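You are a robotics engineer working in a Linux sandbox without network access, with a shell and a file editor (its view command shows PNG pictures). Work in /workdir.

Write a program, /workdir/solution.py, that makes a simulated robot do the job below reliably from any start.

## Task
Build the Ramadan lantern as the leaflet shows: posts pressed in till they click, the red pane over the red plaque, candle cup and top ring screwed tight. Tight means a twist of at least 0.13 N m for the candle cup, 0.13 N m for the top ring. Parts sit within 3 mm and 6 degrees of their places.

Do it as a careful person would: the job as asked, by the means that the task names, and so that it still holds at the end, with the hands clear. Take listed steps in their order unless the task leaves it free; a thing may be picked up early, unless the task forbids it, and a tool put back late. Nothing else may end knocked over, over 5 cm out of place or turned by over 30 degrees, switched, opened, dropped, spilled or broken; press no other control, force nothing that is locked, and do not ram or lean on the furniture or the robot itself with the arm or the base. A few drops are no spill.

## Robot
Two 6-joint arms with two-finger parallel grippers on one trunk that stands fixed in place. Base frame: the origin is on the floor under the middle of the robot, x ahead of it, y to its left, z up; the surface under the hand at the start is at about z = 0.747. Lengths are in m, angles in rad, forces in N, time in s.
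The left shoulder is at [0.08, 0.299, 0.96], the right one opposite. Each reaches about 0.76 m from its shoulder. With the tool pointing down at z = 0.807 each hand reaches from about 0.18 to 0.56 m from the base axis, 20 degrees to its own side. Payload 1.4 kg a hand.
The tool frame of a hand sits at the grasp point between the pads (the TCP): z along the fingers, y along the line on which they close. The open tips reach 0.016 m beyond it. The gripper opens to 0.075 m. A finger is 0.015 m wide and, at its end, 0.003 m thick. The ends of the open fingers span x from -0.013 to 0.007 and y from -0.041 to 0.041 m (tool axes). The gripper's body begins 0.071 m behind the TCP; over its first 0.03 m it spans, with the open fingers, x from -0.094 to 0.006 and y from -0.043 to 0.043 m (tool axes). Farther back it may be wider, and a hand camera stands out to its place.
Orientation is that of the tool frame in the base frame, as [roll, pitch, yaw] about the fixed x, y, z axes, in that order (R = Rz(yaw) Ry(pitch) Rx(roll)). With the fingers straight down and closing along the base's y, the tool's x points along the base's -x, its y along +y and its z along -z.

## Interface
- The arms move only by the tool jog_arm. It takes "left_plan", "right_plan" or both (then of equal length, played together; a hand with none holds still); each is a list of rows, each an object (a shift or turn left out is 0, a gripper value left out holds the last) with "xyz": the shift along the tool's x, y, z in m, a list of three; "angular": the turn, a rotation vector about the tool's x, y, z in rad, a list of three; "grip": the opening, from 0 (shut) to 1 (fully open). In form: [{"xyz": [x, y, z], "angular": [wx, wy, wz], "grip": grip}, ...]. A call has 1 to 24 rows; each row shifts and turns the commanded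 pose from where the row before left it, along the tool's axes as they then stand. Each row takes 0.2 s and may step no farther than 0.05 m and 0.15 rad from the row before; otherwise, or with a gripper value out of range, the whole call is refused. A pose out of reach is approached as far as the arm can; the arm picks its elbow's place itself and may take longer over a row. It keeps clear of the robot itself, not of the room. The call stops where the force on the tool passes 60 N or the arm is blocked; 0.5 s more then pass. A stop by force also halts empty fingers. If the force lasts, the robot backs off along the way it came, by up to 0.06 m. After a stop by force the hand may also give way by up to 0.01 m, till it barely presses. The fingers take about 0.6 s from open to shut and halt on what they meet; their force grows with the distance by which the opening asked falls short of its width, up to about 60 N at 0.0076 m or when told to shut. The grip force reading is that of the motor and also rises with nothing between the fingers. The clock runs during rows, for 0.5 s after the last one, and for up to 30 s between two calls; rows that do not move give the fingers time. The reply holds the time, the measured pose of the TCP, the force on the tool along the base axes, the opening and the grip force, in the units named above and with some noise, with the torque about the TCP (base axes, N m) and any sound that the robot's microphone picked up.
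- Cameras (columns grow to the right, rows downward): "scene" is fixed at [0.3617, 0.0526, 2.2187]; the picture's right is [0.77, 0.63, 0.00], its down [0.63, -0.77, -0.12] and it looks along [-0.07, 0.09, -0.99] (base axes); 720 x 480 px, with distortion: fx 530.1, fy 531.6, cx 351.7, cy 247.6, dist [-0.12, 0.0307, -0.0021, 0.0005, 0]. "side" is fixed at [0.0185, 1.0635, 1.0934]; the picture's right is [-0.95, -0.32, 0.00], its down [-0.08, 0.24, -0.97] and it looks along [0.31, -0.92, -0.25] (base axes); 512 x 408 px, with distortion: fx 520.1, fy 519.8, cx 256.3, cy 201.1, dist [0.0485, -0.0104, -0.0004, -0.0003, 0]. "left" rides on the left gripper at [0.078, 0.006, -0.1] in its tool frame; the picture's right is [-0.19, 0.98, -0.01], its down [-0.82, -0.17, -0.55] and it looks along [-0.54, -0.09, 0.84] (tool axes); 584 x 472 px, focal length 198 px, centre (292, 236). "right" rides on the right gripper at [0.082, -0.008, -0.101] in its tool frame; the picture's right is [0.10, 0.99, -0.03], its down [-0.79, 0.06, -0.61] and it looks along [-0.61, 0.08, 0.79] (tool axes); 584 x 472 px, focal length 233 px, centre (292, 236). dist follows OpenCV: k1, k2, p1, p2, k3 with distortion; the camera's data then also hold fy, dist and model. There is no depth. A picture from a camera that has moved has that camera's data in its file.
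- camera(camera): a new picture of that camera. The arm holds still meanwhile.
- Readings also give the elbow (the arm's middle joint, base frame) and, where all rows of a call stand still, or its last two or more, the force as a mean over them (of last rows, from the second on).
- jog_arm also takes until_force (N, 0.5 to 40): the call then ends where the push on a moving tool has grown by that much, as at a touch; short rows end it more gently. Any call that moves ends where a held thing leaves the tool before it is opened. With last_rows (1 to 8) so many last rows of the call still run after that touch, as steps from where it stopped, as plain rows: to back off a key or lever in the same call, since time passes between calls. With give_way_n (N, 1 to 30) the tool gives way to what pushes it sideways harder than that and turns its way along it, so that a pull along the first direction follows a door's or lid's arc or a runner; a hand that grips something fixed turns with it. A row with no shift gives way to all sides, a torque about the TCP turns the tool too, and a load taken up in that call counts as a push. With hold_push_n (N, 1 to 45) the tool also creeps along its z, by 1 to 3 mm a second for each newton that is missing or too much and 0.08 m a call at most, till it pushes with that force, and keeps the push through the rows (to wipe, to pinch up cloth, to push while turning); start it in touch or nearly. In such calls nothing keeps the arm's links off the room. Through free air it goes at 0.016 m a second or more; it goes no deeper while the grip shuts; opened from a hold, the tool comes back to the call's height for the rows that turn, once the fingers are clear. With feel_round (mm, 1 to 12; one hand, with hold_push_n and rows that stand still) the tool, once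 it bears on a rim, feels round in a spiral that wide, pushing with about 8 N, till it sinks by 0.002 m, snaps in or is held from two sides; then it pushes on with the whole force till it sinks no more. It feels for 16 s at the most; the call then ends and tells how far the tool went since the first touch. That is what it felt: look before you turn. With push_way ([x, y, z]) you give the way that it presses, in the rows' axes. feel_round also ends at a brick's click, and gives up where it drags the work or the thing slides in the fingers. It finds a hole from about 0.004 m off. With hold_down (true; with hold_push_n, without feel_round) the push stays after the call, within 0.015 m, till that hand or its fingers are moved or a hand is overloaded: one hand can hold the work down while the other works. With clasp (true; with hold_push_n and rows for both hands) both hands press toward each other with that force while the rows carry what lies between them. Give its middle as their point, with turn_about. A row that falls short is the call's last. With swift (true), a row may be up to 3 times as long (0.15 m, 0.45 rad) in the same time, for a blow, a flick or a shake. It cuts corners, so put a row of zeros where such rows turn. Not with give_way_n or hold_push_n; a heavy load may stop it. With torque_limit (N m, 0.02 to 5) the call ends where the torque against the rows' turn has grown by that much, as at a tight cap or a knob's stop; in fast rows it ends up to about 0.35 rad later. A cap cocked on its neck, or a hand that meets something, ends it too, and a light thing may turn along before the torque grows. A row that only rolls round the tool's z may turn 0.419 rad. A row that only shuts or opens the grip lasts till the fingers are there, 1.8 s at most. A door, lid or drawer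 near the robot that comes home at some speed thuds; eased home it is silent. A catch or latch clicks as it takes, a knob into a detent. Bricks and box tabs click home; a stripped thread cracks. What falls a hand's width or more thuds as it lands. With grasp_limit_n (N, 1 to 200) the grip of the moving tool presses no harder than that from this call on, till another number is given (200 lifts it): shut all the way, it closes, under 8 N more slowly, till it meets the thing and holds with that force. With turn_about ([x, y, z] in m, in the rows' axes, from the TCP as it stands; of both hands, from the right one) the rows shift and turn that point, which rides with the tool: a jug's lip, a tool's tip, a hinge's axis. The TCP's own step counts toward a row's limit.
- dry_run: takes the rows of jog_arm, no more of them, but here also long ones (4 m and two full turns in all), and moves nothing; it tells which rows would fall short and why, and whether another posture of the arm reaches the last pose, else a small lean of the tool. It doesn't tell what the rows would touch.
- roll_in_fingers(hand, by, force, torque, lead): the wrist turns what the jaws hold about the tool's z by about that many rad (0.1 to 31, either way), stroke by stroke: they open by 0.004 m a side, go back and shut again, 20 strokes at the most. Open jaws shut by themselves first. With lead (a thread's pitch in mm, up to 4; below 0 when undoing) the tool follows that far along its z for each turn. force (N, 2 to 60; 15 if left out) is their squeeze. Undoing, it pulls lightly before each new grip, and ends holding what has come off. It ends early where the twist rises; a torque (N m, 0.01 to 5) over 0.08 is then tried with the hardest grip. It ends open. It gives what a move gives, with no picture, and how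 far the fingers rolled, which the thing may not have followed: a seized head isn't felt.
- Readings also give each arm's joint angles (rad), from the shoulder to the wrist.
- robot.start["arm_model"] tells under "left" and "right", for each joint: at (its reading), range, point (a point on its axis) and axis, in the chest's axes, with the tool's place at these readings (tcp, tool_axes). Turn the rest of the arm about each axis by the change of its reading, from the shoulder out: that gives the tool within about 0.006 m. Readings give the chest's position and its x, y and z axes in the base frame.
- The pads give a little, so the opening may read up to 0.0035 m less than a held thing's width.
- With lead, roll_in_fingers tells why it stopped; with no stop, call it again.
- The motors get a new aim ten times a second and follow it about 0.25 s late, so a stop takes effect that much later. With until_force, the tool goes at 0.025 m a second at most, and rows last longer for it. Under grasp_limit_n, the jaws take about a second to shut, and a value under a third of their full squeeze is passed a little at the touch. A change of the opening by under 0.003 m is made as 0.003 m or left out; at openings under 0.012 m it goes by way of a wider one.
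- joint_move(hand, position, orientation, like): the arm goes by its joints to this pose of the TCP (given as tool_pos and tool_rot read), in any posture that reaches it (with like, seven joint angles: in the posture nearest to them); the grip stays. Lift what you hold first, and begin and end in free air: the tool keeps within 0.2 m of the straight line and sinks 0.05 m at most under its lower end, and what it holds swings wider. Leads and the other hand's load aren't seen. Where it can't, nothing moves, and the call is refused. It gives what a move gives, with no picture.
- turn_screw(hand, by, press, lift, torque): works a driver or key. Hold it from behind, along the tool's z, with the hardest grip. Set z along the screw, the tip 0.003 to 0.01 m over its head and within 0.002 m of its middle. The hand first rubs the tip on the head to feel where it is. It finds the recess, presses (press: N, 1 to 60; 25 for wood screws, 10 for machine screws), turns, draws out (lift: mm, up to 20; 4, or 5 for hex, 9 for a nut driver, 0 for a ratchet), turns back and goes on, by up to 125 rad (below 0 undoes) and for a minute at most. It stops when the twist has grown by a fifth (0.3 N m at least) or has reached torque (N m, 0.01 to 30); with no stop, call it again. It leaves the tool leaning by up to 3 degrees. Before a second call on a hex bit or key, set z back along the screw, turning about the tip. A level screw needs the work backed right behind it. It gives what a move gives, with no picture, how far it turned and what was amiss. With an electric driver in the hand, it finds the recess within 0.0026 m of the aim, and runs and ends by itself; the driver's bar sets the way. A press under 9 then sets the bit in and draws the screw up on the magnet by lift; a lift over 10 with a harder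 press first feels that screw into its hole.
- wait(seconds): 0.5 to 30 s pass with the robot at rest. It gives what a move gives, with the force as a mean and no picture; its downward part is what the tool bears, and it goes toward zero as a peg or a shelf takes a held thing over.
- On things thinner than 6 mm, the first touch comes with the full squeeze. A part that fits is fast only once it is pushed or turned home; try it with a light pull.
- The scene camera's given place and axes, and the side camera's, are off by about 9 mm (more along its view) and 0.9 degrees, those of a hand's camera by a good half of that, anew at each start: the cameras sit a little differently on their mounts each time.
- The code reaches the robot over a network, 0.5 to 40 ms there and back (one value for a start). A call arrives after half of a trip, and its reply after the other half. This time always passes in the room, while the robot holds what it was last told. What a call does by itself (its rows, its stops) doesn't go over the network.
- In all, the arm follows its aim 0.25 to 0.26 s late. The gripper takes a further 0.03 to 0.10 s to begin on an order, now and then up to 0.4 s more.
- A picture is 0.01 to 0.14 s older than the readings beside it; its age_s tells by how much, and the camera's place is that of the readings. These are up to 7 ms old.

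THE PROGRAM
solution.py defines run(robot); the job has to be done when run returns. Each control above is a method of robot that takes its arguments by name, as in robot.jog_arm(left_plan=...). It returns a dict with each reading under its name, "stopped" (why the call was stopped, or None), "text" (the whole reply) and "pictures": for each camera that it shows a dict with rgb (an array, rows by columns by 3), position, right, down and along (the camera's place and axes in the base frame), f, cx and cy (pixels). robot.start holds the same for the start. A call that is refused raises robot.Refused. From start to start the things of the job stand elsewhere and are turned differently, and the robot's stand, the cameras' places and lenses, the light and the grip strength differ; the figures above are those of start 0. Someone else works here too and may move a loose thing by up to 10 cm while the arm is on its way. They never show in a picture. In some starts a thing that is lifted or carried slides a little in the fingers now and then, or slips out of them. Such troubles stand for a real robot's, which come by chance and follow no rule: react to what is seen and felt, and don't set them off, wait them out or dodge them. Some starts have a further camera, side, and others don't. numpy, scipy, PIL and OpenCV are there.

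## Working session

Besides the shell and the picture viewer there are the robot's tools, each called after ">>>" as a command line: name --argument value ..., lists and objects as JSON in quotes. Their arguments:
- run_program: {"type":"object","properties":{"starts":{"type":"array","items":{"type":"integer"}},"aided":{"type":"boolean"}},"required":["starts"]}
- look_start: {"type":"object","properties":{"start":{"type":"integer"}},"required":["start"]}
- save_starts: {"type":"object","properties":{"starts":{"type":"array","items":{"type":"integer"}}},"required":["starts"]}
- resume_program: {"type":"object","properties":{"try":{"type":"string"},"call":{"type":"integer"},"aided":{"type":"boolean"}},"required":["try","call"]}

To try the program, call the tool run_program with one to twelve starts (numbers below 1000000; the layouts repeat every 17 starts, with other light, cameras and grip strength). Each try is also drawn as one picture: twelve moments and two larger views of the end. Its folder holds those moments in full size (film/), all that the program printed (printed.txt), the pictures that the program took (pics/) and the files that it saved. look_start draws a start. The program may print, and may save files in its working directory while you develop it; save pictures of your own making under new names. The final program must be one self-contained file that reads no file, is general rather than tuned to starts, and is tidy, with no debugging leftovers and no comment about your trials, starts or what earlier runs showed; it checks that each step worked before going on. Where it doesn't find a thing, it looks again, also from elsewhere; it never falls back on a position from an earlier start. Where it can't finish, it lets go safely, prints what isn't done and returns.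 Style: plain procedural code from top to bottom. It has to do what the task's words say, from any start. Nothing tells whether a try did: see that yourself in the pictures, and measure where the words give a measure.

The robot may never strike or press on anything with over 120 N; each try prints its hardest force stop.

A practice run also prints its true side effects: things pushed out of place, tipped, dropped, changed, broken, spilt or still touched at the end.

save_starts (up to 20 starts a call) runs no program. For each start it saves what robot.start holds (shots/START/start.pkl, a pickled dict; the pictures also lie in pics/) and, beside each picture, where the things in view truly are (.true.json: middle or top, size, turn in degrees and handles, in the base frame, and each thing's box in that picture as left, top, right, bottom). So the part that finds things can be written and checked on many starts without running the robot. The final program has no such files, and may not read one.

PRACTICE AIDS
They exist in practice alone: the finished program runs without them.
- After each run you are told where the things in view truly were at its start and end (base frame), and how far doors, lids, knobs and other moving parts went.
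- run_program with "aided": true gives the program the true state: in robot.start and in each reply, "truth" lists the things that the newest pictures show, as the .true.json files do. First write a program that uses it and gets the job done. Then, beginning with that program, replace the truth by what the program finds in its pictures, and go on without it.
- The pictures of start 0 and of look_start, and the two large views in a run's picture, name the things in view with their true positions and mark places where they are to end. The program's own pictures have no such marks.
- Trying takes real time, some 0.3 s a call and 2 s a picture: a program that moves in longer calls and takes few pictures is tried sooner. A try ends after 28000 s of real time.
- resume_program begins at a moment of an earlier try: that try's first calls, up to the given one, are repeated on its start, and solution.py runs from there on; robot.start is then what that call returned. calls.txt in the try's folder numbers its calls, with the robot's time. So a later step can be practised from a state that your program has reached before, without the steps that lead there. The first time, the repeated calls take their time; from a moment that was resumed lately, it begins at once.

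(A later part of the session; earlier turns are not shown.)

View /workdir/view/a.png

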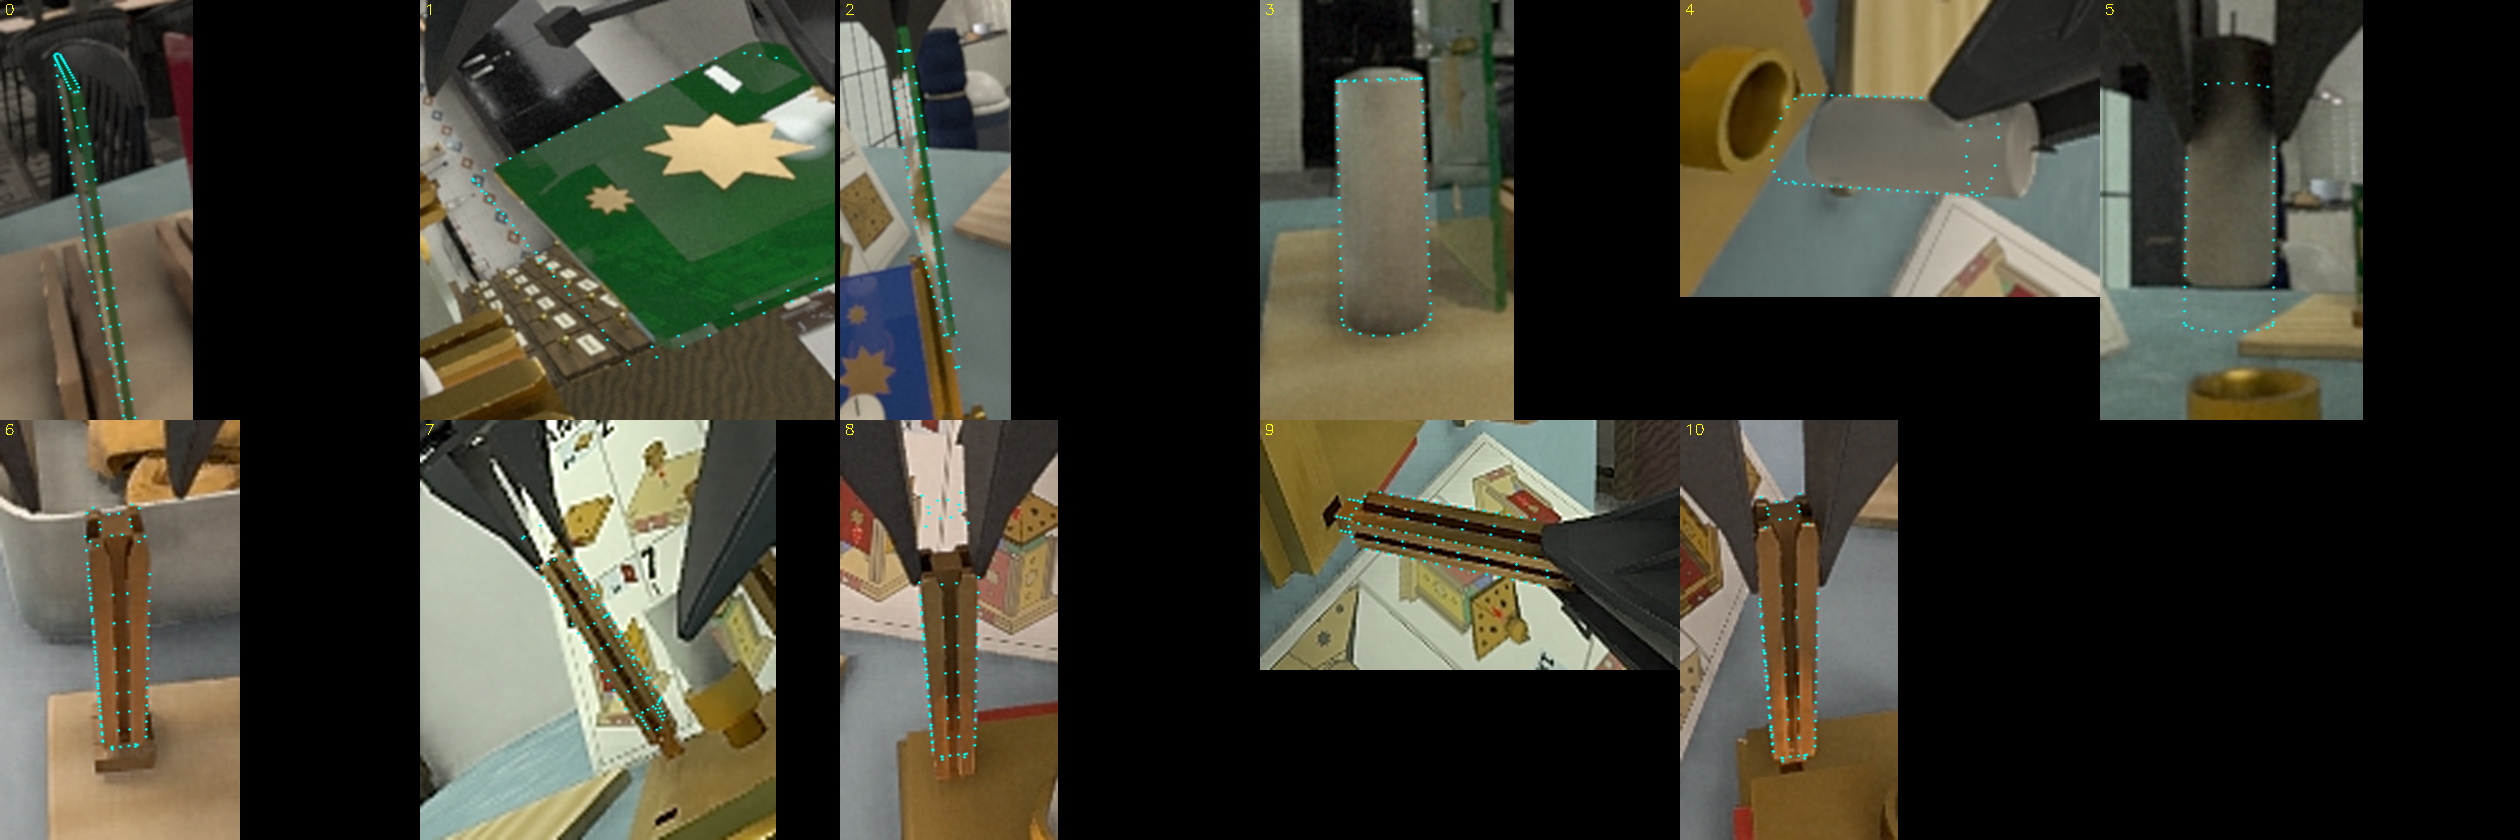

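```bash
cd /workdir; wc -l src/*.py; cat src/a_geometry.py src/b_shapes.py
```

```text
   182 src/a_geometry.py
   185 src/b_shapes.py
   121 src/c_calibration.py
   157 src/d_views.py
   386 src/e_finding.py
   340 src/f_planning.py
   195 src/g_motion.py
   550 src/h_steps.py
  2116 total
"""Builds the Ramadan lantern with two arms.

The arms first calibrate themselves from their own pictures. Every part is then found by its colour and shape,
looked at again just before it is taken, and measured in the hand by both cameras before it is put in.
"""
from functools import cache
from itertools import islice, permutations, product, zip_longest

import cv2
import numpy as np
from scipy.ndimage import maximum_filter1d
from scipy.spatial import ConvexHull
from scipy.spatial.transform import Rotation

# ---------------------------------------------------------------- geometry

MM = 0.001
UP = np.array([0.0, 0.0, 1.0])
QUARTER = np.pi / 2


def rx(a):
    c, s = np.cos(a), np.sin(a)
    return np.array([[1, 0, 0], [0, c, -s], [0, s, c]])


def ry(a):
    c, s = np.cos(a), np.sin(a)
    return np.array([[c, 0, s], [0, 1, 0], [-s, 0, c]])


def rz(a):
    c, s = np.cos(a), np.sin(a)
    return np.array([[c, -s, 0], [s, c, 0], [0, 0, 1]])


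def pose(R=np.eye(3), p=(0, 0, 0)):
    T = np.eye(4)
    T[:3, :3], T[:3, 3] = R, p
    return T


def shift(x, y, z):
    return pose(p=(x, y, z))


def raised(T, height):
    return shift(0, 0, height) @ T


def inv(T):
    return pose(T[:3, :3].T, -T[:3, :3].T @ T[:3, 3])


def apply(T, points):
    return np.asarray(points) @ T[:3, :3].T + T[:3, 3]


def rotvec(R):
    return Rotation.from_matrix(R).as_rotvec()


def rotmat(v):
    return cv2.Rodrigues(np.asarray(v, float))[0]


def nudge(x):
    """The pose given by a shift and a rotation vector."""
    return pose(rotmat(x[3:6]), x[:3])


def about(point, R):
    """The motion that turns everything by R about a point."""
    return pose(R, point - R @ point)


def norm(v):
    return np.linalg.norm(v, axis=-1)


def unit(v):
    return v / (norm(v)[..., None] + 1e-12)


def wrap(angle, period=2 * np.pi):
    return (angle + period / 2) % period - period / 2


def bearing(v):
    return np.arctan2(v[1], v[0])


def line(A, B, step=0.02, turn=0.1):
    """Poses on the straight way from A to B, without A."""
    v, d = rotvec(A[:3, :3].T @ B[:3, :3]), B[:3, 3] - A[:3, 3]
    n = int(max(1, np.ceil(norm(d) / step), np.ceil(norm(v) / turn)))
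    return [pose(A[:3, :3] @ rotmat(v * k / n), A[:3, 3] + d * k / n) for k in range(1, n + 1)]


# ---------------------------------------------------------------- the arms' kinematics

HANDS = ('left', 'right')
OTHER = {'left': 'right', 'right': 'left'}
FOOT = {'left': np.array([0.06, 0.3, 0.96]), 'right': np.array([0.06, -0.3, 0.96])}
WRIST = np.array([-0.044, 0.0, -0.1663])
TOOL_AXES = ry(QUARTER).round()
UPPER_ARM, FOREARM, FOREARM_BEND = 0.264, np.hypot(0.245, 0.06), np.arctan2(0.06, 0.245)
Q_LOW = np.array([-2.58, -1.536, 0.035, -1.536, -1.536, -2.059])
Q_HIGH = np.array([2.58, 2.059, 3.054, 1.536, 1.536, 2.059])
LINK_MASS = np.array([0, 1.2, 0.9, 0.45, 0.35, 0.65])

ARM = {}      # per hand: calibration, commanded pose, what it holds
WORLD = {}    # the robot, its last reply, the table, the parts' scale
THINGS = {}   # per name: kind, colour and pose of everything found so far


def skeleton(q):
    """Places and axes of the six joints, seen from the arm's foot, and the tool's axes."""
    R = rz(q[0])
    shoulder, hinge = R[:, 0] * 0.02, R[:, 1]
    R = R @ ry(q[1])
    elbow = shoulder + R[:, 2] * UPPER_ARM
    R = R @ ry(q[2] - QUARTER)
    knuckle = elbow + R @ [0.245, 0, 0.06]
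    R = R @ ry(q[3])
    wrist = knuckle + R[:, 0] * 0.074
    tool = R @ rz(q[4]) @ rx(q[5]) @ TOOL_AXES
    places = np.array([shoulder, shoulder, elbow, knuckle, wrist, wrist])
    return places, np.array([UP, hinge, hinge, hinge, R[:, 2], tool[:, 2]]), tool


def forward(hand, q):
    places, _, R = skeleton(q)
    return pose(R, FOOT[hand] + places[5] - R @ WRIST)


def inverse(hand, T):
    """Joint angles for a tool pose, whatever their limits; None beyond the arm's length."""
    w = apply(T, WRIST) - FOOT[hand]
    M = rz(-bearing(w)) @ T[:3, :3] @ TOOL_AXES.T
    pitch = np.arctan2(-M[2, 0], M[0, 0])
    out, up = np.hypot(w[0], w[1]) - 0.02 - 0.074 * np.cos(pitch), w[2] + 0.074 * np.sin(pitch)
    c = (out ** 2 + up ** 2 - UPPER_ARM ** 2 - FOREARM ** 2) / (2 * UPPER_ARM * FOREARM)
    if abs(c) > 1:
        return None
    lean = np.arctan2(out, up) - np.arctan2(FOREARM * np.sqrt(1 - c * c), UPPER_ARM + FOREARM * c)
    elbow = np.arccos(c) + FOREARM_BEND
    return np.array([bearing(w), lean, elbow, pitch - lean - elbow + QUARTER,
                     np.arcsin(np.clip(M[1, 0], -1, 1)), np.arctan2(-M[1, 2], M[1, 1])])


def own_weight(q):
    """The torque that the arm's weight puts on each joint."""
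    places, axes, _ = skeleton(q)
    middles = np.vstack([(places[:4] + places[1:5]) / 2, places[5] + 0.02 * axes[5], places[5] + 0.08 * axes[5]])
    beyond = np.triu(np.ones((6, 6))) * LINK_MASS
    levers = beyond @ middles - beyond.sum(1)[:, None] * places
    return 9.81 * (levers[:, 0] * axes[:, 1] - levers[:, 1] * axes[:, 0])


def true_pose(hand, q, arm):
    """Where the tool really is when the motors read q."""
    return arm['base'] @ forward(hand, q + arm['offset'] + arm['flex'] * own_weight(q))


def joints_for(hand, T, margin=0.03):
    """The motor angles that really bring the tool to T; None where it is out of reach."""
    arm = ARM[hand]
    q = inverse(hand, inv(arm['base']) @ T)
    if q is None:
        return None
    q = q - arm['offset']
    q = q - arm['flex'] * own_weight(q - arm['flex'] * own_weight(q))
    within = np.all(q > Q_LOW + margin) and np.all(q < Q_HIGH - margin) and q[2] > FOREARM_BEND + 0.2 + margin
    return q if within else None


def pointing(heading, tilt=0.0, roll=0.0):
    """Tool axes: fingers down, leaning by tilt toward the heading, then rolled."""
    return rz(heading) @ ry(QUARTER - tilt) @ rx(roll) @ TOOL_AXES


# ---------------------------------------------------------------- shapes
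# Parts are given in mm, upright, from the middle of their foot. A solid is the convex hull of some corners.

FACES = 14
PLINTH_TOP, SOCKET, STUD = 20.0, 42.0, 10.0
PEG, POST_TOP, POST_HALF = 12.0, 121.0, 8.0
PANE_HALF, PANE_TOP = 37.25, 108.0
CUP_FLOOR, CUP_TOP, CANDLE_TOP = 16.0, 32.0, 58.0
SKIRT, EAVE, RIDGE, DOME_TOP = 8.0, 11.5, 47.0, 77.5
LOOP_MIDDLE, LOOP, WIRE = 29.5, 14.0, 2.8
BOARD = 12.0
PAGE_HALF, PAGE_HEIGHT, PAGE_LEAN = 210.0, 300.0, np.radians(30)

# Round pieces as (bottom, top, bottom radius, top radius); square ones likewise with half their width.
ROUND = {'plinth': [(PLINTH_TOP, PLINTH_TOP + STUD, 3, 3)],
         'cup': [(0, 14, 9, 9), (14, CUP_TOP, 16, 16)],
         'candle': [(0, CANDLE_TOP, 11, 11)],
         'roof': [(RIDGE, 52, 15.7, 15.7), (52, 54.5, 15.7, 21.2), (54.5, 67, 21.2, 21.2), (67, DOME_TOP, 21.2, 11.2),
                  (DOME_TOP, DOME_TOP + STUD, 3, 3)],
         'ring': [(0, 11, 10.8, 10.8), (11, 15.5, 10.8, 6)]}
SQUARE = {'plinth': [(0, 2, 66, 66), (2, 8, 66, 60), (8, PLINTH_TOP, 60, 60)],
          'post': [(0, PEG, 4.5, 4.5), (PEG, POST_TOP, POST_HALF, POST_HALF)],
          'roof': [(0, SKIRT, 53, 53), (SKIRT, EAVE, 60, 60), (EAVE, RIDGE, 60, 17)]}
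SYMMETRY = {'plinth': 4, 'cup': 0, 'candle': 0, 'post': 4, 'pane': 2, 'roof': 4, 'ring': 2}
SHAPES = {}


def rectangle(x0, x1, y0, y1, z):
    return np.array([(x0, y0, z), (x1, y0, z), (x1, y1, z), (x0, y1, z)], float)


def square(half, z):
    return rectangle(-half, half, -half, half, z)


def block(x0, x1, y0, y1, z0, z1):
    return np.vstack([rectangle(x0, x1, y0, y1, z0), rectangle(x0, x1, y0, y1, z1)])


def circle(radius, z, count=12):
    a = np.arange(count) * 2 * np.pi / count
    return np.c_[radius * np.cos(a), radius * np.sin(a), np.full(count, z)]


def faces_of(corners):
    planes = np.unique(ConvexHull(corners).equations.round(6) + 0.0, axis=0)
    return planes[np.arange(FACES) % len(planes)]


def skin_of(solids, spacing):
    """Points all over some solids."""
    points = [np.vstack(solids)]
    for corners in solids:
        a, b = np.triu_indices(len(corners), 1)
        between = np.linspace(corners[a], corners[b], int(np.ptp(corners, axis=0).max() / spacing) + 3).reshape(-1, 3)
        points.append(between[distance(between, faces_of(corners)[None]) > -0.5 * MM])
    points = np.vstack(points)
    return points[np.unique((points / spacing).round(), axis=0, return_index=True)[1]]


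def edge(a, b, spacing):
    """Marks along a straight edge: each is a point and the edge's direction."""
    a, b = np.asarray(a, float), np.asarray(b, float)
    count = max(2, round(norm(b - a) / spacing))
    return np.c_[np.linspace(a, b, count + 2)[1:-1], np.tile(unit(b - a), (count, 1))]


def rim(corners, spacing):
    return np.vstack([edge(a, b, spacing) for a, b in zip(corners, np.roll(corners, -1, 0))])


def ribs(lower, upper, spacing):
    return np.vstack([edge(a, b, spacing) for a, b in zip(lower, upper)])


def hoop(radius, z, count=20):
    points = circle(radius, z, count)
    return np.c_[points, unit(np.cross(UP, points))]


def roof_stars():
    """Marks on the dark stars of the roof's four slopes."""
    star = circle(1, 0, 16) * np.tile([[1], [0.575]], (8, 1))
    marks = np.vstack([rim(radius * star + [x, y, 0], 9)[::3]
                       for x, y, radius in ((0, 31.7, 8.5), (-28.2, 12.4, 5.3), (28.2, 12.4, 5.3))])
    marks = marks.reshape(-1, 2, 3) @ rx(np.arctan2(RIDGE - EAVE, 43)).T + [[0, -60, EAVE], [0, 0, 0]]
    return np.vstack([(marks @ rz(k * QUARTER).T).reshape(-1, 6) for k in range(4)])


def make_shapes(scale):
    """Fills SHAPES with each kind's solids, skin and fixed edges, in metres."""
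    solids = {kind: [np.vstack([circle(a, z0), circle(b, z1)]) for z0, z1, a, b in ROUND.get(kind, [])]
              + [np.vstack([square(a, z0), square(b, z1)]) for z0, z1, a, b in SQUARE.get(kind, [])]
              for kind in SYMMETRY}
    pane = block(-PANE_HALF, PANE_HALF, -1.5, 1.5, 0, PANE_TOP)
    page = rectangle(-PAGE_HALF, PAGE_HALF, 0, PAGE_HEIGHT, 0) @ rx(QUARTER - PAGE_LEAN).T
    ruled = np.array([[(x, 7, 0), (x, 269, 0)] for x in (-120.3, -40.1, 40.1, 120.3)]
                     + [[(-200, y, 0), (200, y, 0)] for y in (138, 269)]) @ rx(QUARTER - PAGE_LEAN).T
    solids['pane'] = [pane]
    solids['leaflet'] = [np.vstack([page, page[:2] + [0, 195, 0]])]
    solids['ring'] += [block(LOOP - WIRE, LOOP + WIRE - 1, 1 - WIRE, WIRE - 1, -6, 6) @ ry(k * np.pi / 4).T
                       + LOOP_MIDDLE * UP for k in range(8)]
    edges = {'plinth': [rim(square(60, PLINTH_TOP), 7), rim(square(60, 8), 20), rim(square(66, 2), 14)]
             + [rim(square(4.9, PLINTH_TOP) + corner, 3) for corner in square(SOCKET, 0)],
             'cup': [hoop(16, CUP_TOP, 28), hoop(12.5, CUP_TOP), hoop(16, 14), hoop(9, 0)],
             'candle': [hoop(11, CANDLE_TOP), hoop(11, 0)],
             'post': [ribs(rectangle(-x, x, -y, y, PEG), rectangle(-x, x, -y, y, POST_TOP - 6), spacing)
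                      for x, y, spacing in ((POST_HALF, POST_HALF, 6), (POST_HALF, 2, 14), (2, POST_HALF, 14))]
             + [rim(square(POST_HALF, PEG), 4), rim(square(4, POST_TOP), 4), rim(square(3.5, 0), 3),
                ribs(square(4.5, 1), square(4.5, PEG), 3)] + [rim(square(7, POST_TOP), 2)[k::7] for k in (0, 6)],
             'pane': [ribs(pane[:4], pane[4:], 6), rim(pane[:4], 7), rim(pane[4:], 5)],
             'roof': [rim(square(60, SKIRT), 8), rim(square(60, EAVE), 8), rim(square(53, 0), 10), roof_stars(),
                      ribs(square(60, EAVE), square(17, RIDGE), 6), hoop(11.2, DOME_TOP, 12)],
             'ring': [hoop(10.8, 0), hoop(10.8, 11)],
             'leaflet': [rim(page, 12)] + [edge(a, b, 25) for a, b in ruled]}
    for kind in solids:
        size = MM if kind == 'leaflet' else scale * MM
        scaled = [corners * size for corners in solids[kind]]
        SHAPES[kind] = {'faces': np.array([faces_of(corners) for corners in scaled]),
                        'skin': skin_of(scaled, 0.002 + np.ptp(np.vstack(scaled), axis=0).max() / 12),
                        'edges': np.vstack(edges[kind]) * np.repeat([size, 1], 3)}
    WORLD['mm'] = scale * MM


def outline(kind, eye):
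    """A part's edges and the flanks of its round pieces, as seen from a point in the part's own frame."""
    mm, marks = WORLD['mm'], [np.zeros((0, 6))]
    eye = eye / mm
    for z0, z1, a, b in ROUND.get(kind, []):
        facing = (a + (b - a) * (eye[2] - z0) / (z1 - z0)) / (norm(eye[:2]) + 1e-9)
        if abs(facing) < 1:
            for side in (-1, 1):
                out = rz(bearing(eye) + side * np.arccos(facing))[:, 0]
                marks.append(edge(a * out + z0 * UP, b * out + z1 * UP, 3))
    if kind == 'ring':
        core = hoop(LOOP, 0, 24).reshape(-1, 2, 3) @ rx(QUARTER).T
        points, along = core[:, 0] + LOOP_MIDDLE * UP, core[:, 1]
        marks += [np.c_[points + side * unit(np.cross(along, eye - points)), along] for side in (-WIRE, WIRE)]
    return np.vstack([SHAPES[kind]['edges'], np.vstack(marks) * np.repeat([mm, 1], 3)])


def gripper(hand, width):
    """The shape of a hand in its tool frame: two solids for each finger, then rail, motor and camera."""
    key = (hand, round(width / (2 * MM)))
    if key not in SHAPES:
        solids, half = [], key[1]
        for side in (-1, 1):
            cuts = [rectangle(back, 6.5, side * half, side * (half + thick), z)
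                    for z, back, thick in ((15.5, -4, 2.5), (-25, -46, 13), (-59, -92, 28))]
            solids += [np.vstack(cuts[:2]), np.vstack(cuts[1:])]
        camera = apply(ARM[hand]['bracket'], block(-14, 14, -14, 14, -32, -2) * MM) / MM
        solids += [block(-94, 7, -48, 48, -86, -59), block(-92, -60, -17, 17, -115, -86),
                   np.vstack([circle(30, -86), circle(30, -200)]) + [-44, 0, 0], camera,
                   np.vstack([camera[:4], block(-20, -15, -5, 5, -122, -112)[::2]])]
        solids = [corners * MM for corners in solids]
        fingers, body = skin_of(solids[0:3:2], 0.007), skin_of(solids[1:2] + solids[3:], 0.016)
        SHAPES[key] = {'solids': solids, 'faces': np.array([faces_of(corners) for corners in solids]),
                       'fingers': fingers, 'body': body, 'skin': np.vstack([fingers, body])}
    return SHAPES[key]


def placed(faces, T):
    return faces @ inv(T)


def distance(points, faces):
    """About how far each point lies outside the nearest of some solids."""
    heights = faces[..., :3].reshape(-1, 3) @ np.transpose(points) + faces[..., 3].reshape(-1, 1)
    return heights.reshape(len(faces), FACES, len(points)).max(1).min(0, initial=1.0)


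def hidden(points, eye, faces, graze=0.4 * MM):
    """Which points lie behind one of some solids."""
    at_eye = (faces[..., :3] @ eye + faces[..., 3] + graze)[..., None]
    at_point = faces[..., :3] @ points.T + faces[..., 3:] + graze
    crossing = at_eye / (at_eye - at_point + 1e-12)
    enters = np.where(at_eye > 0, np.where(at_point > 0, 2, crossing), 0).max(1)
    leaves = np.where((at_eye <= 0) & (at_point > 0), crossing, 1).min(1)
    return (enters < leaves).any(0)


def solids_of(things):
    return np.vstack([np.zeros((0, FACES, 4))] + [placed(SHAPES[t['kind']]['faces'], t['T']) for t in things])
```

```bash
cd /workdir; cat src/c_calibration.py src/d_views.py
```

```text
# ---------------------------------------------------------------- calibration of both arms from their pictures

CENTRE = np.array([291.5, 235.5])
SIZE = np.array([584, 472])
USUAL_FLEX = np.array([0, 0.0008, 0.0015, 0.006, 0.02, 0])
# How far each may be off: joint offsets, joint flex, camera mount (shift, turn), foot of the arm (shift, turn).
ARM_SPREAD = np.r_[[0.04] * 6, 1e-8, 0.0005, 0.001, 0.004, 0.012, 1e-8, np.repeat([0.006, 0.008, 0.015, 0.01], 3)]


def arm_from(x, hand):
    return {'offset': x[:6], 'flex': USUAL_FLEX + x[6:12], 'mount': ARM[hand]['bracket'] @ nudge(x[12:18]),
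            'base': shift(*FOOT[hand]) @ nudge(x[18:24]) @ shift(*-FOOT[hand])}


def lens_poses(views, x):
    arms = {hand: arm_from(part, hand) for hand, part in zip(HANDS, x.reshape(2, -1))}
    return np.array([true_pose(v['hand'], v['q'], arms[v['hand']]) @ arms[v['hand']]['mount'] for v in views])


def features(view):
    sift = cv2.SIFT_create(nfeatures=900, contrastThreshold=0.015, enable_precise_upscale=True)
    keys, looks = sift.detectAndCompute(cv2.cvtColor(view['rgb'], cv2.COLOR_RGB2GRAY), beside_gripper(view, 25))
    if len(keys) < 2:
        return np.zeros((2, 2)), np.zeros((2, 128), np.float32)
    return (np.array([k.pt for k in keys]) - CENTRE) / view['f'], np.sqrt(looks / looks.sum(1, keepdims=True))


def matches(one, other, found, found_other):
    """Pairs of features in two views that look alike and agree with one motion of the camera."""
    likeness = found[1] @ found_other[1].T
    rows, best = np.arange(len(likeness)), likeness.argmax(1)
    first = likeness[rows, best]
    likeness[rows, best] = 0
    pairs = np.c_[rows, best][1 - first < 0.6 * (1 - likeness.max(1))]
    a, b = found[0][pairs[:, 0]], found_other[0][pairs[:, 1]]
    plane = unit(np.cross(rays(one, a * one['f'] + CENTRE), one['T'][:3, 3] - other['T'][:3, 3]))
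    likely = (np.abs((plane * rays(other, b * other['f'] + CENTRE)).sum(1)) < 0.25) & (norm(a - b) > 0.02)
    if likely.sum() < 14:
        return []
    _, agree = cv2.findEssentialMat(a[likely], b[likely], np.eye(3), cv2.RANSAC, 0.99, 0.9 / one['f'], 100)
    return [] if agree is None or agree.sum() < 12 else pairs[likely][agree.ravel() > 0]


def sightings(views):
    """For the features seen in three views or more: the view, the feature's number and its place in the view."""
    found, parent, tracks = [features(view) for view in views], {}, {}

    def root(key):
        while parent.setdefault(key, key) != key:
            key = parent[key]
        return key

    for i, one in enumerate(views):
        for j, other in enumerate(views[:i]):
            if norm(apply(one['T'], 0.3 * UP) - apply(other['T'], 0.3 * UP)) < 0.55:
                for a, b in matches(one, other, found[i], found[j]):
                    parent[root((i, a))] = root((j, b))
    for key in list(parent):
        tracks.setdefault(root(key), []).append(key)
    tracks = [t for t in tracks.values() if 3 <= len(t) == len({i for i, _ in t})]
    table = np.array([(i, n, *found[i][0][a]) for n, track in enumerate(tracks) for i, a in track])
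    return table[:, 0].astype(int), table[:, 1].astype(int), table[:, 2:]


def bundle_adjust(views, x):
    """Fits both arms' errors, a little slack for each view, and the features' places to the sightings."""
    seen_in, point, seen_at = sightings(views)
    spread = np.r_[ARM_SPREAD[:18], [1e-8] * 6, ARM_SPREAD]
    prior = (0.3 / np.r_[spread, np.tile(np.repeat([0.0003, 0.001], 3), len(views))]) ** 2
    f = np.array([view['f'] for view in views])[seen_in, None]
    count, size, slack = point.max() + 1, 6 * len(views), np.zeros((len(views), 6))
    first = np.unique(point, return_index=True)[1]
    C = lens_poses(views, x)[seen_in[first]]
    middle = C[:, :3, 3].mean(0)
    way = unit(np.einsum('nij,nj->ni', C[:, :3, :3], np.c_[seen_at[first], np.ones(count)]))
    X = np.c_[C[:, :3, 3] - middle + way * 0.3 / np.maximum(-way[:, 2:], 0.3), np.ones(count)]
    for turn in range(24):
        X, C = unit(X), lens_poses(views, x)
        if turn % 8 == 0:
            moved = [np.linalg.inv(C) @ lens_poses(views, x + 1e-5 * e) for e in np.eye(len(x))]
            chain = np.column_stack([np.c_[D[:, :3, 3], rotvec(D[:, :3, :3])].ravel() / 1e-5 for D in moved])
            chain = np.c_[chain, np.eye(size)]
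        P = np.array([inv(c @ nudge(s)) @ shift(*middle) for c, s in zip(C, slack)])[seen_in, :3]
        Y = np.einsum('nij,nj->ni', P, X[point])
        depth = np.maximum(Y[:, 2:], 0.02)
        miss = (Y[:, :2] / depth - seen_at) * f
        weight = (Y[:, 2:] > 0.02) / np.hypot(1, norm(miss)[:, None] / max(0.4, 60 * 0.7 ** turn))
        by_ray = np.concatenate([np.tile(np.eye(2), (len(Y), 1, 1)), -(Y[:, :2] / depth)[..., None]], 2)
        by_ray *= (f * weight / depth)[..., None]
        by_point = by_ray @ P
        by_view = np.concatenate([-by_ray * X[point, 3, None, None], np.cross(by_ray, Y[:, None])], 2)
        stiff, pull = X[:, :, None] * X[:, None] * 1e6 + np.eye(4) * 30, np.zeros((count, 4))
        np.add.at(stiff, point, by_point.transpose(0, 2, 1) @ by_point)
        np.add.at(pull, point, np.einsum('nij,ni->nj', by_point, miss * weight))
        soft = np.linalg.cholesky(np.linalg.inv(stiff))
        coupling = np.zeros((len(views), 6, count, 4))
        coupling[seen_in, :, point] = by_view.transpose(0, 2, 1) @ by_point @ soft[point]
        coupling, pull = coupling.reshape(size, -1), np.einsum('pij,pi->pj', soft, pull).ravel()
        if turn >= 3:
            H, g = np.zeros((len(views), 6, len(views), 6)), np.zeros((len(views), 6))
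            np.add.at(H, (seen_in, slice(None), seen_in), by_view.transpose(0, 2, 1) @ by_view)
            np.add.at(g, seen_in, np.einsum('nij,ni->nj', by_view, miss * weight))
            H = chain.T @ (H.reshape(size, size) - coupling @ coupling.T) @ chain + np.diag(prior)
            step = -np.linalg.solve(H, chain.T @ (g.ravel() - coupling @ pull) + prior * np.r_[x, slack.ravel()])
            x, slack = x + step[:len(x)], slack + step[len(x):].reshape(-1, 6)
            pull = pull + (chain @ step) @ coupling
        X = X - np.einsum('pij,pj->pi', soft, pull.reshape(-1, 4))
    sure = (np.bincount(point[norm(miss) < 0.8], minlength=count) >= 3) & (X[:, 3] > 0.3)
    note('bundle', len(views), 'points', count, 'median', np.median(norm(miss)), 'slack', slack.std(0) * 1000)  # DEV
    return x, X[sure, :3] / X[sure, 3:] + middle


def calibrate(views):
    """Calibrates both arms, places the views anew and returns the features' places."""
    WORLD['errors'], points = bundle_adjust(views, WORLD['errors'])
    for hand, x in zip(HANDS, WORLD['errors'].reshape(2, -1)):
        ARM[hand].update(arm_from(x, hand))
    place_views(views)
    return points


# ---------------------------------------------------------------- views

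def project(view, points):
    Y = (np.asarray(points) - view['T'][:3, 3]) @ view['T'][:3, :3]
    return Y[..., :2] / np.maximum(Y[..., 2:], 1e-4) * view['f'] + CENTRE


def rays(view, pixels):
    return unit(np.c_[(pixels - CENTRE) / view['f'], np.ones(len(pixels))] @ view['T'][:3, :3].T)


def sample(picture, pixels, way=cv2.INTER_CUBIC):
    return cv2.remap(picture, np.clip(pixels, -9, 999).astype(np.float32), None, way)


def place_views(views):
    for view in views:
        arm = ARM[view['hand']]
        view['T'] = true_pose(view['hand'], view['q'], arm) @ arm['mount']
        view['hands'] = arm_solids(OTHER[view['hand']], *view['other'])


def beside_gripper(view, margin):
    """A mask of the pixels that the camera's own hand leaves free."""
    mask = np.ones(SIZE[::-1], np.uint8)
    lens = {'T': ARM[view['hand']]['mount'], 'f': view['f']}
    for corners in gripper(view['hand'], view['width'])['solids'][:7]:
        hull = cv2.convexHull(project(lens, np.maximum(corners, [-1, -1, -0.13])).round().astype(np.int32))
        cv2.fillConvexPoly(mask, hull, 0)
        cv2.polylines(mask, [hull], True, 0, 2 * margin)
    return mask


def in_frame(pixels, margin):
    return np.all((pixels > margin) & (pixels < SIZE - 1 - margin), axis=-1)


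def in_the_way(view, others):
    """The solids that may hide something in a view: both hands, the furniture and the other things."""
    hand = placed(gripper(view['hand'], view['width'])['faces'], view['T'] @ inv(ARM[view['hand']]['mount']))
    return np.vstack([np.vstack([hand[:7], view['hands']]) - [0, 0, 0, 1.5 * MM],
                      WORLD['furniture'] + [0, 0, 0, 4 * MM], solids_of(others)])


def share_seen(view, points, others):
    seen = in_frame(project(view, points), 6)
    return (seen & ~hidden(points, view['T'][:3, 3], in_the_way(view, others))).mean() if seen.any() else 0.0


def skin(thing):
    return apply(thing['T'], SHAPES[thing['kind']]['skin'])


def middle(thing):
    own = SHAPES[thing['kind']]['skin']
    return apply(thing['T'], (own.min(0) + own.max(0)) / 2)


def all_but(*things):
    return [thing for thing in THINGS.values() if not any(thing is other for other in things)]


def best_views(thing, views, count):
    points, others = skin(thing)[::4], all_but(thing)
    worth = np.array([share_seen(view, points, others) / norm(view['T'][:3, 3] - middle(thing)) for view in views])
    return [views[i] for i in np.argsort(-worth)[:count] if worth[i] > 0.25 * worth.max()]


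# ---------------------------------------------------------------- fitting shapes to edges

def edges_near(view, things, reach, blockers):
    """Looks across each visible mark for an edge: the marks' places, their offsets in pixels, the edges'
    strength, and how the offsets change with the marks' places and with a shift of the picture."""
    eye, marks = view['T'][:3, 3], []
    for thing in things:
        own = outline(thing['kind'], apply(inv(thing['T']), eye))
        marks.append(np.c_[apply(thing['T'], own[:, :3]), own[:, 3:] @ thing['T'][:3, :3].T])
    marks = np.vstack(marks)
    marks = marks[in_frame(project(view, marks[:, :3]), reach + 3) & ~hidden(marks[:, :3], eye, solids_of(things))]
    marks = marks[~hidden(marks[:, :3], eye, blockers)]
    if len(marks) < 4:
        return None
    points, pixels = marks[:, :3], project(view, marks[:, :3])
    along = unit(project(view, points + 1e-4 * marks[:, 3:]) - pixels)
    across, steps = along[:, ::-1] * [-1, 1], np.arange(-reach - 1, reach + 1.01, 0.5)
    light = np.array([sample(view['rgb'], (pixels + k * along)[:, None] + steps[:, None] * across[:, None]) + 4.0
                      for k in (-1, 0, 1)]) ** 2.2
    rows = 7.3 * light / light.mean((0, 2), keepdims=True) ** 0.773
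    profile = rows.mean(0)
    slope = norm(profile[:, 2:] - profile[:, :-2])
    clean = slope[:, 1:-1] - norm(rows[2] - rows[0])[:, 2:-2] / 2
    peak = (slope[:, 1:-1] >= slope[:, :-2]) & (slope[:, 1:-1] > slope[:, 2:])
    i, k = np.arange(len(points)), (peak * np.clip(clean, 0, 25) * np.exp(-0.7 * (steps[2:-2] / reach) ** 2)).argmax(1)
    a, b, c = slope[i, k], slope[i, k + 1], slope[i, k + 2]
    offset = steps[k + 2] + 0.25 * np.clip((a - c) / np.minimum(a - 2 * b + c, -1e-6), -1, 1)
    by_place = np.c_[across * view['f'], -(across * (pixels - CENTRE)).sum(1)] @ view['T'][:3, :3].T
    by_place /= ((points - eye) @ view['T'][:3, 2])[:, None]
    return points, offset, peak[i, k] * np.clip((clean[i, k] - 2.5) / 8, 0, 1), by_place, across


def fit(things, views, spread, reaches=(3, 2, 1.5), frame=None, growth=1e-6):
    """Moves some things together till their edges meet those in the views. The spread tells how far they may
    shift (mm) and turn (degrees) along the frame's axes. Returns the share of their edges that was met, and
    how much larger than their shapes they seem."""
    frame = pose(p=middle(things[0])) if frame is None else frame
    spread = np.r_[np.multiply(spread, np.repeat([MM, np.pi / 180], 3)), growth, [v['slack'] for v in views for _ in 'xy']]
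    views, blockers = [dict(view) for view in views], [in_the_way(view, all_but(*things)) for view in views]
    moved, size = np.zeros(len(spread)), len(spread)
    for reach in reaches:
        J, offsets, weights = [np.zeros((0, size))], [], []
        for n, view in enumerate(views):
            seen = edges_near(view, things, reach, blockers[n])
            if seen:
                points, offset, strength, by_place, across = seen
                arm, by_place = apply(inv(frame), points), by_place @ frame[:3, :3]
                J.append(np.zeros((len(points), size)))
                J[-1][:, :7] = np.c_[by_place, np.cross(arm, by_place), (arm * by_place).sum(1)]
                J[-1][:, 7 + 2 * n:9 + 2 * n] = across
                offsets.extend(offset)
                weights.extend(strength)
        J, offsets, weights, step = np.vstack(J), np.array(offsets), np.array(weights), np.zeros(size)
        for scale in reach * np.array([1, 0.6, 0.4, 0.3, 0.3]):
            trust = weights / (1 + ((offsets - J @ step) / (1.5 * scale)) ** 2) ** 2 / 0.6 ** 2
            step = np.linalg.solve((J.T * trust) @ J + np.diag(spread ** -2.0),
                                   J.T @ (trust * offsets) - moved / spread ** 2)
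        moved += step * (np.arange(size) != 6)
        for view, (x, y) in zip(views, step[7:].reshape(-1, 2)):
            view['T'] = view['T'] @ pose(rotmat([y / view['f'], -x / view['f'], 0]))
        for thing in things:
            thing['T'] = frame @ nudge(step) @ inv(frame) @ thing['T']
        frame = frame @ shift(*step[:3])
    return (weights * (np.abs(offsets - J @ step) < 0.7)).sum() / (len(weights) + 10), step[6]


def move_to(things, T):
    """Moves some things together, so that the first gets a pose."""
    motion = T @ inv(things[0]['T'])
    for thing in things:
        thing['T'] = motion @ thing['T']
        thing['T'][:3, :3] = rotmat(rotvec(thing['T'][:3, :3]))


def fit_from(starts, things, views, spread, reaches=(6, 4, 3, 2, 1.5), frame=None, enough=2.0, bonus=lambda: 0):
    """Fits some things from several poses of the first in turn, till the best fit, with its bonus, is good enough,
    and keeps that."""
    best = (-np.inf, None)
    for tries, T in enumerate(starts):
        move_to(things, T)
        score = fit(things, views, spread, reaches, frame)[0] + bonus()
        best = max(best, (score, things[0]['T']), key=lambda pair: pair[0])
        if best[0] > enough - 0.012 * min(tries, 10):
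            break
    move_to(things, best[1])
    WORLD['fits'] = tries  # DEV
    return best[0]
```

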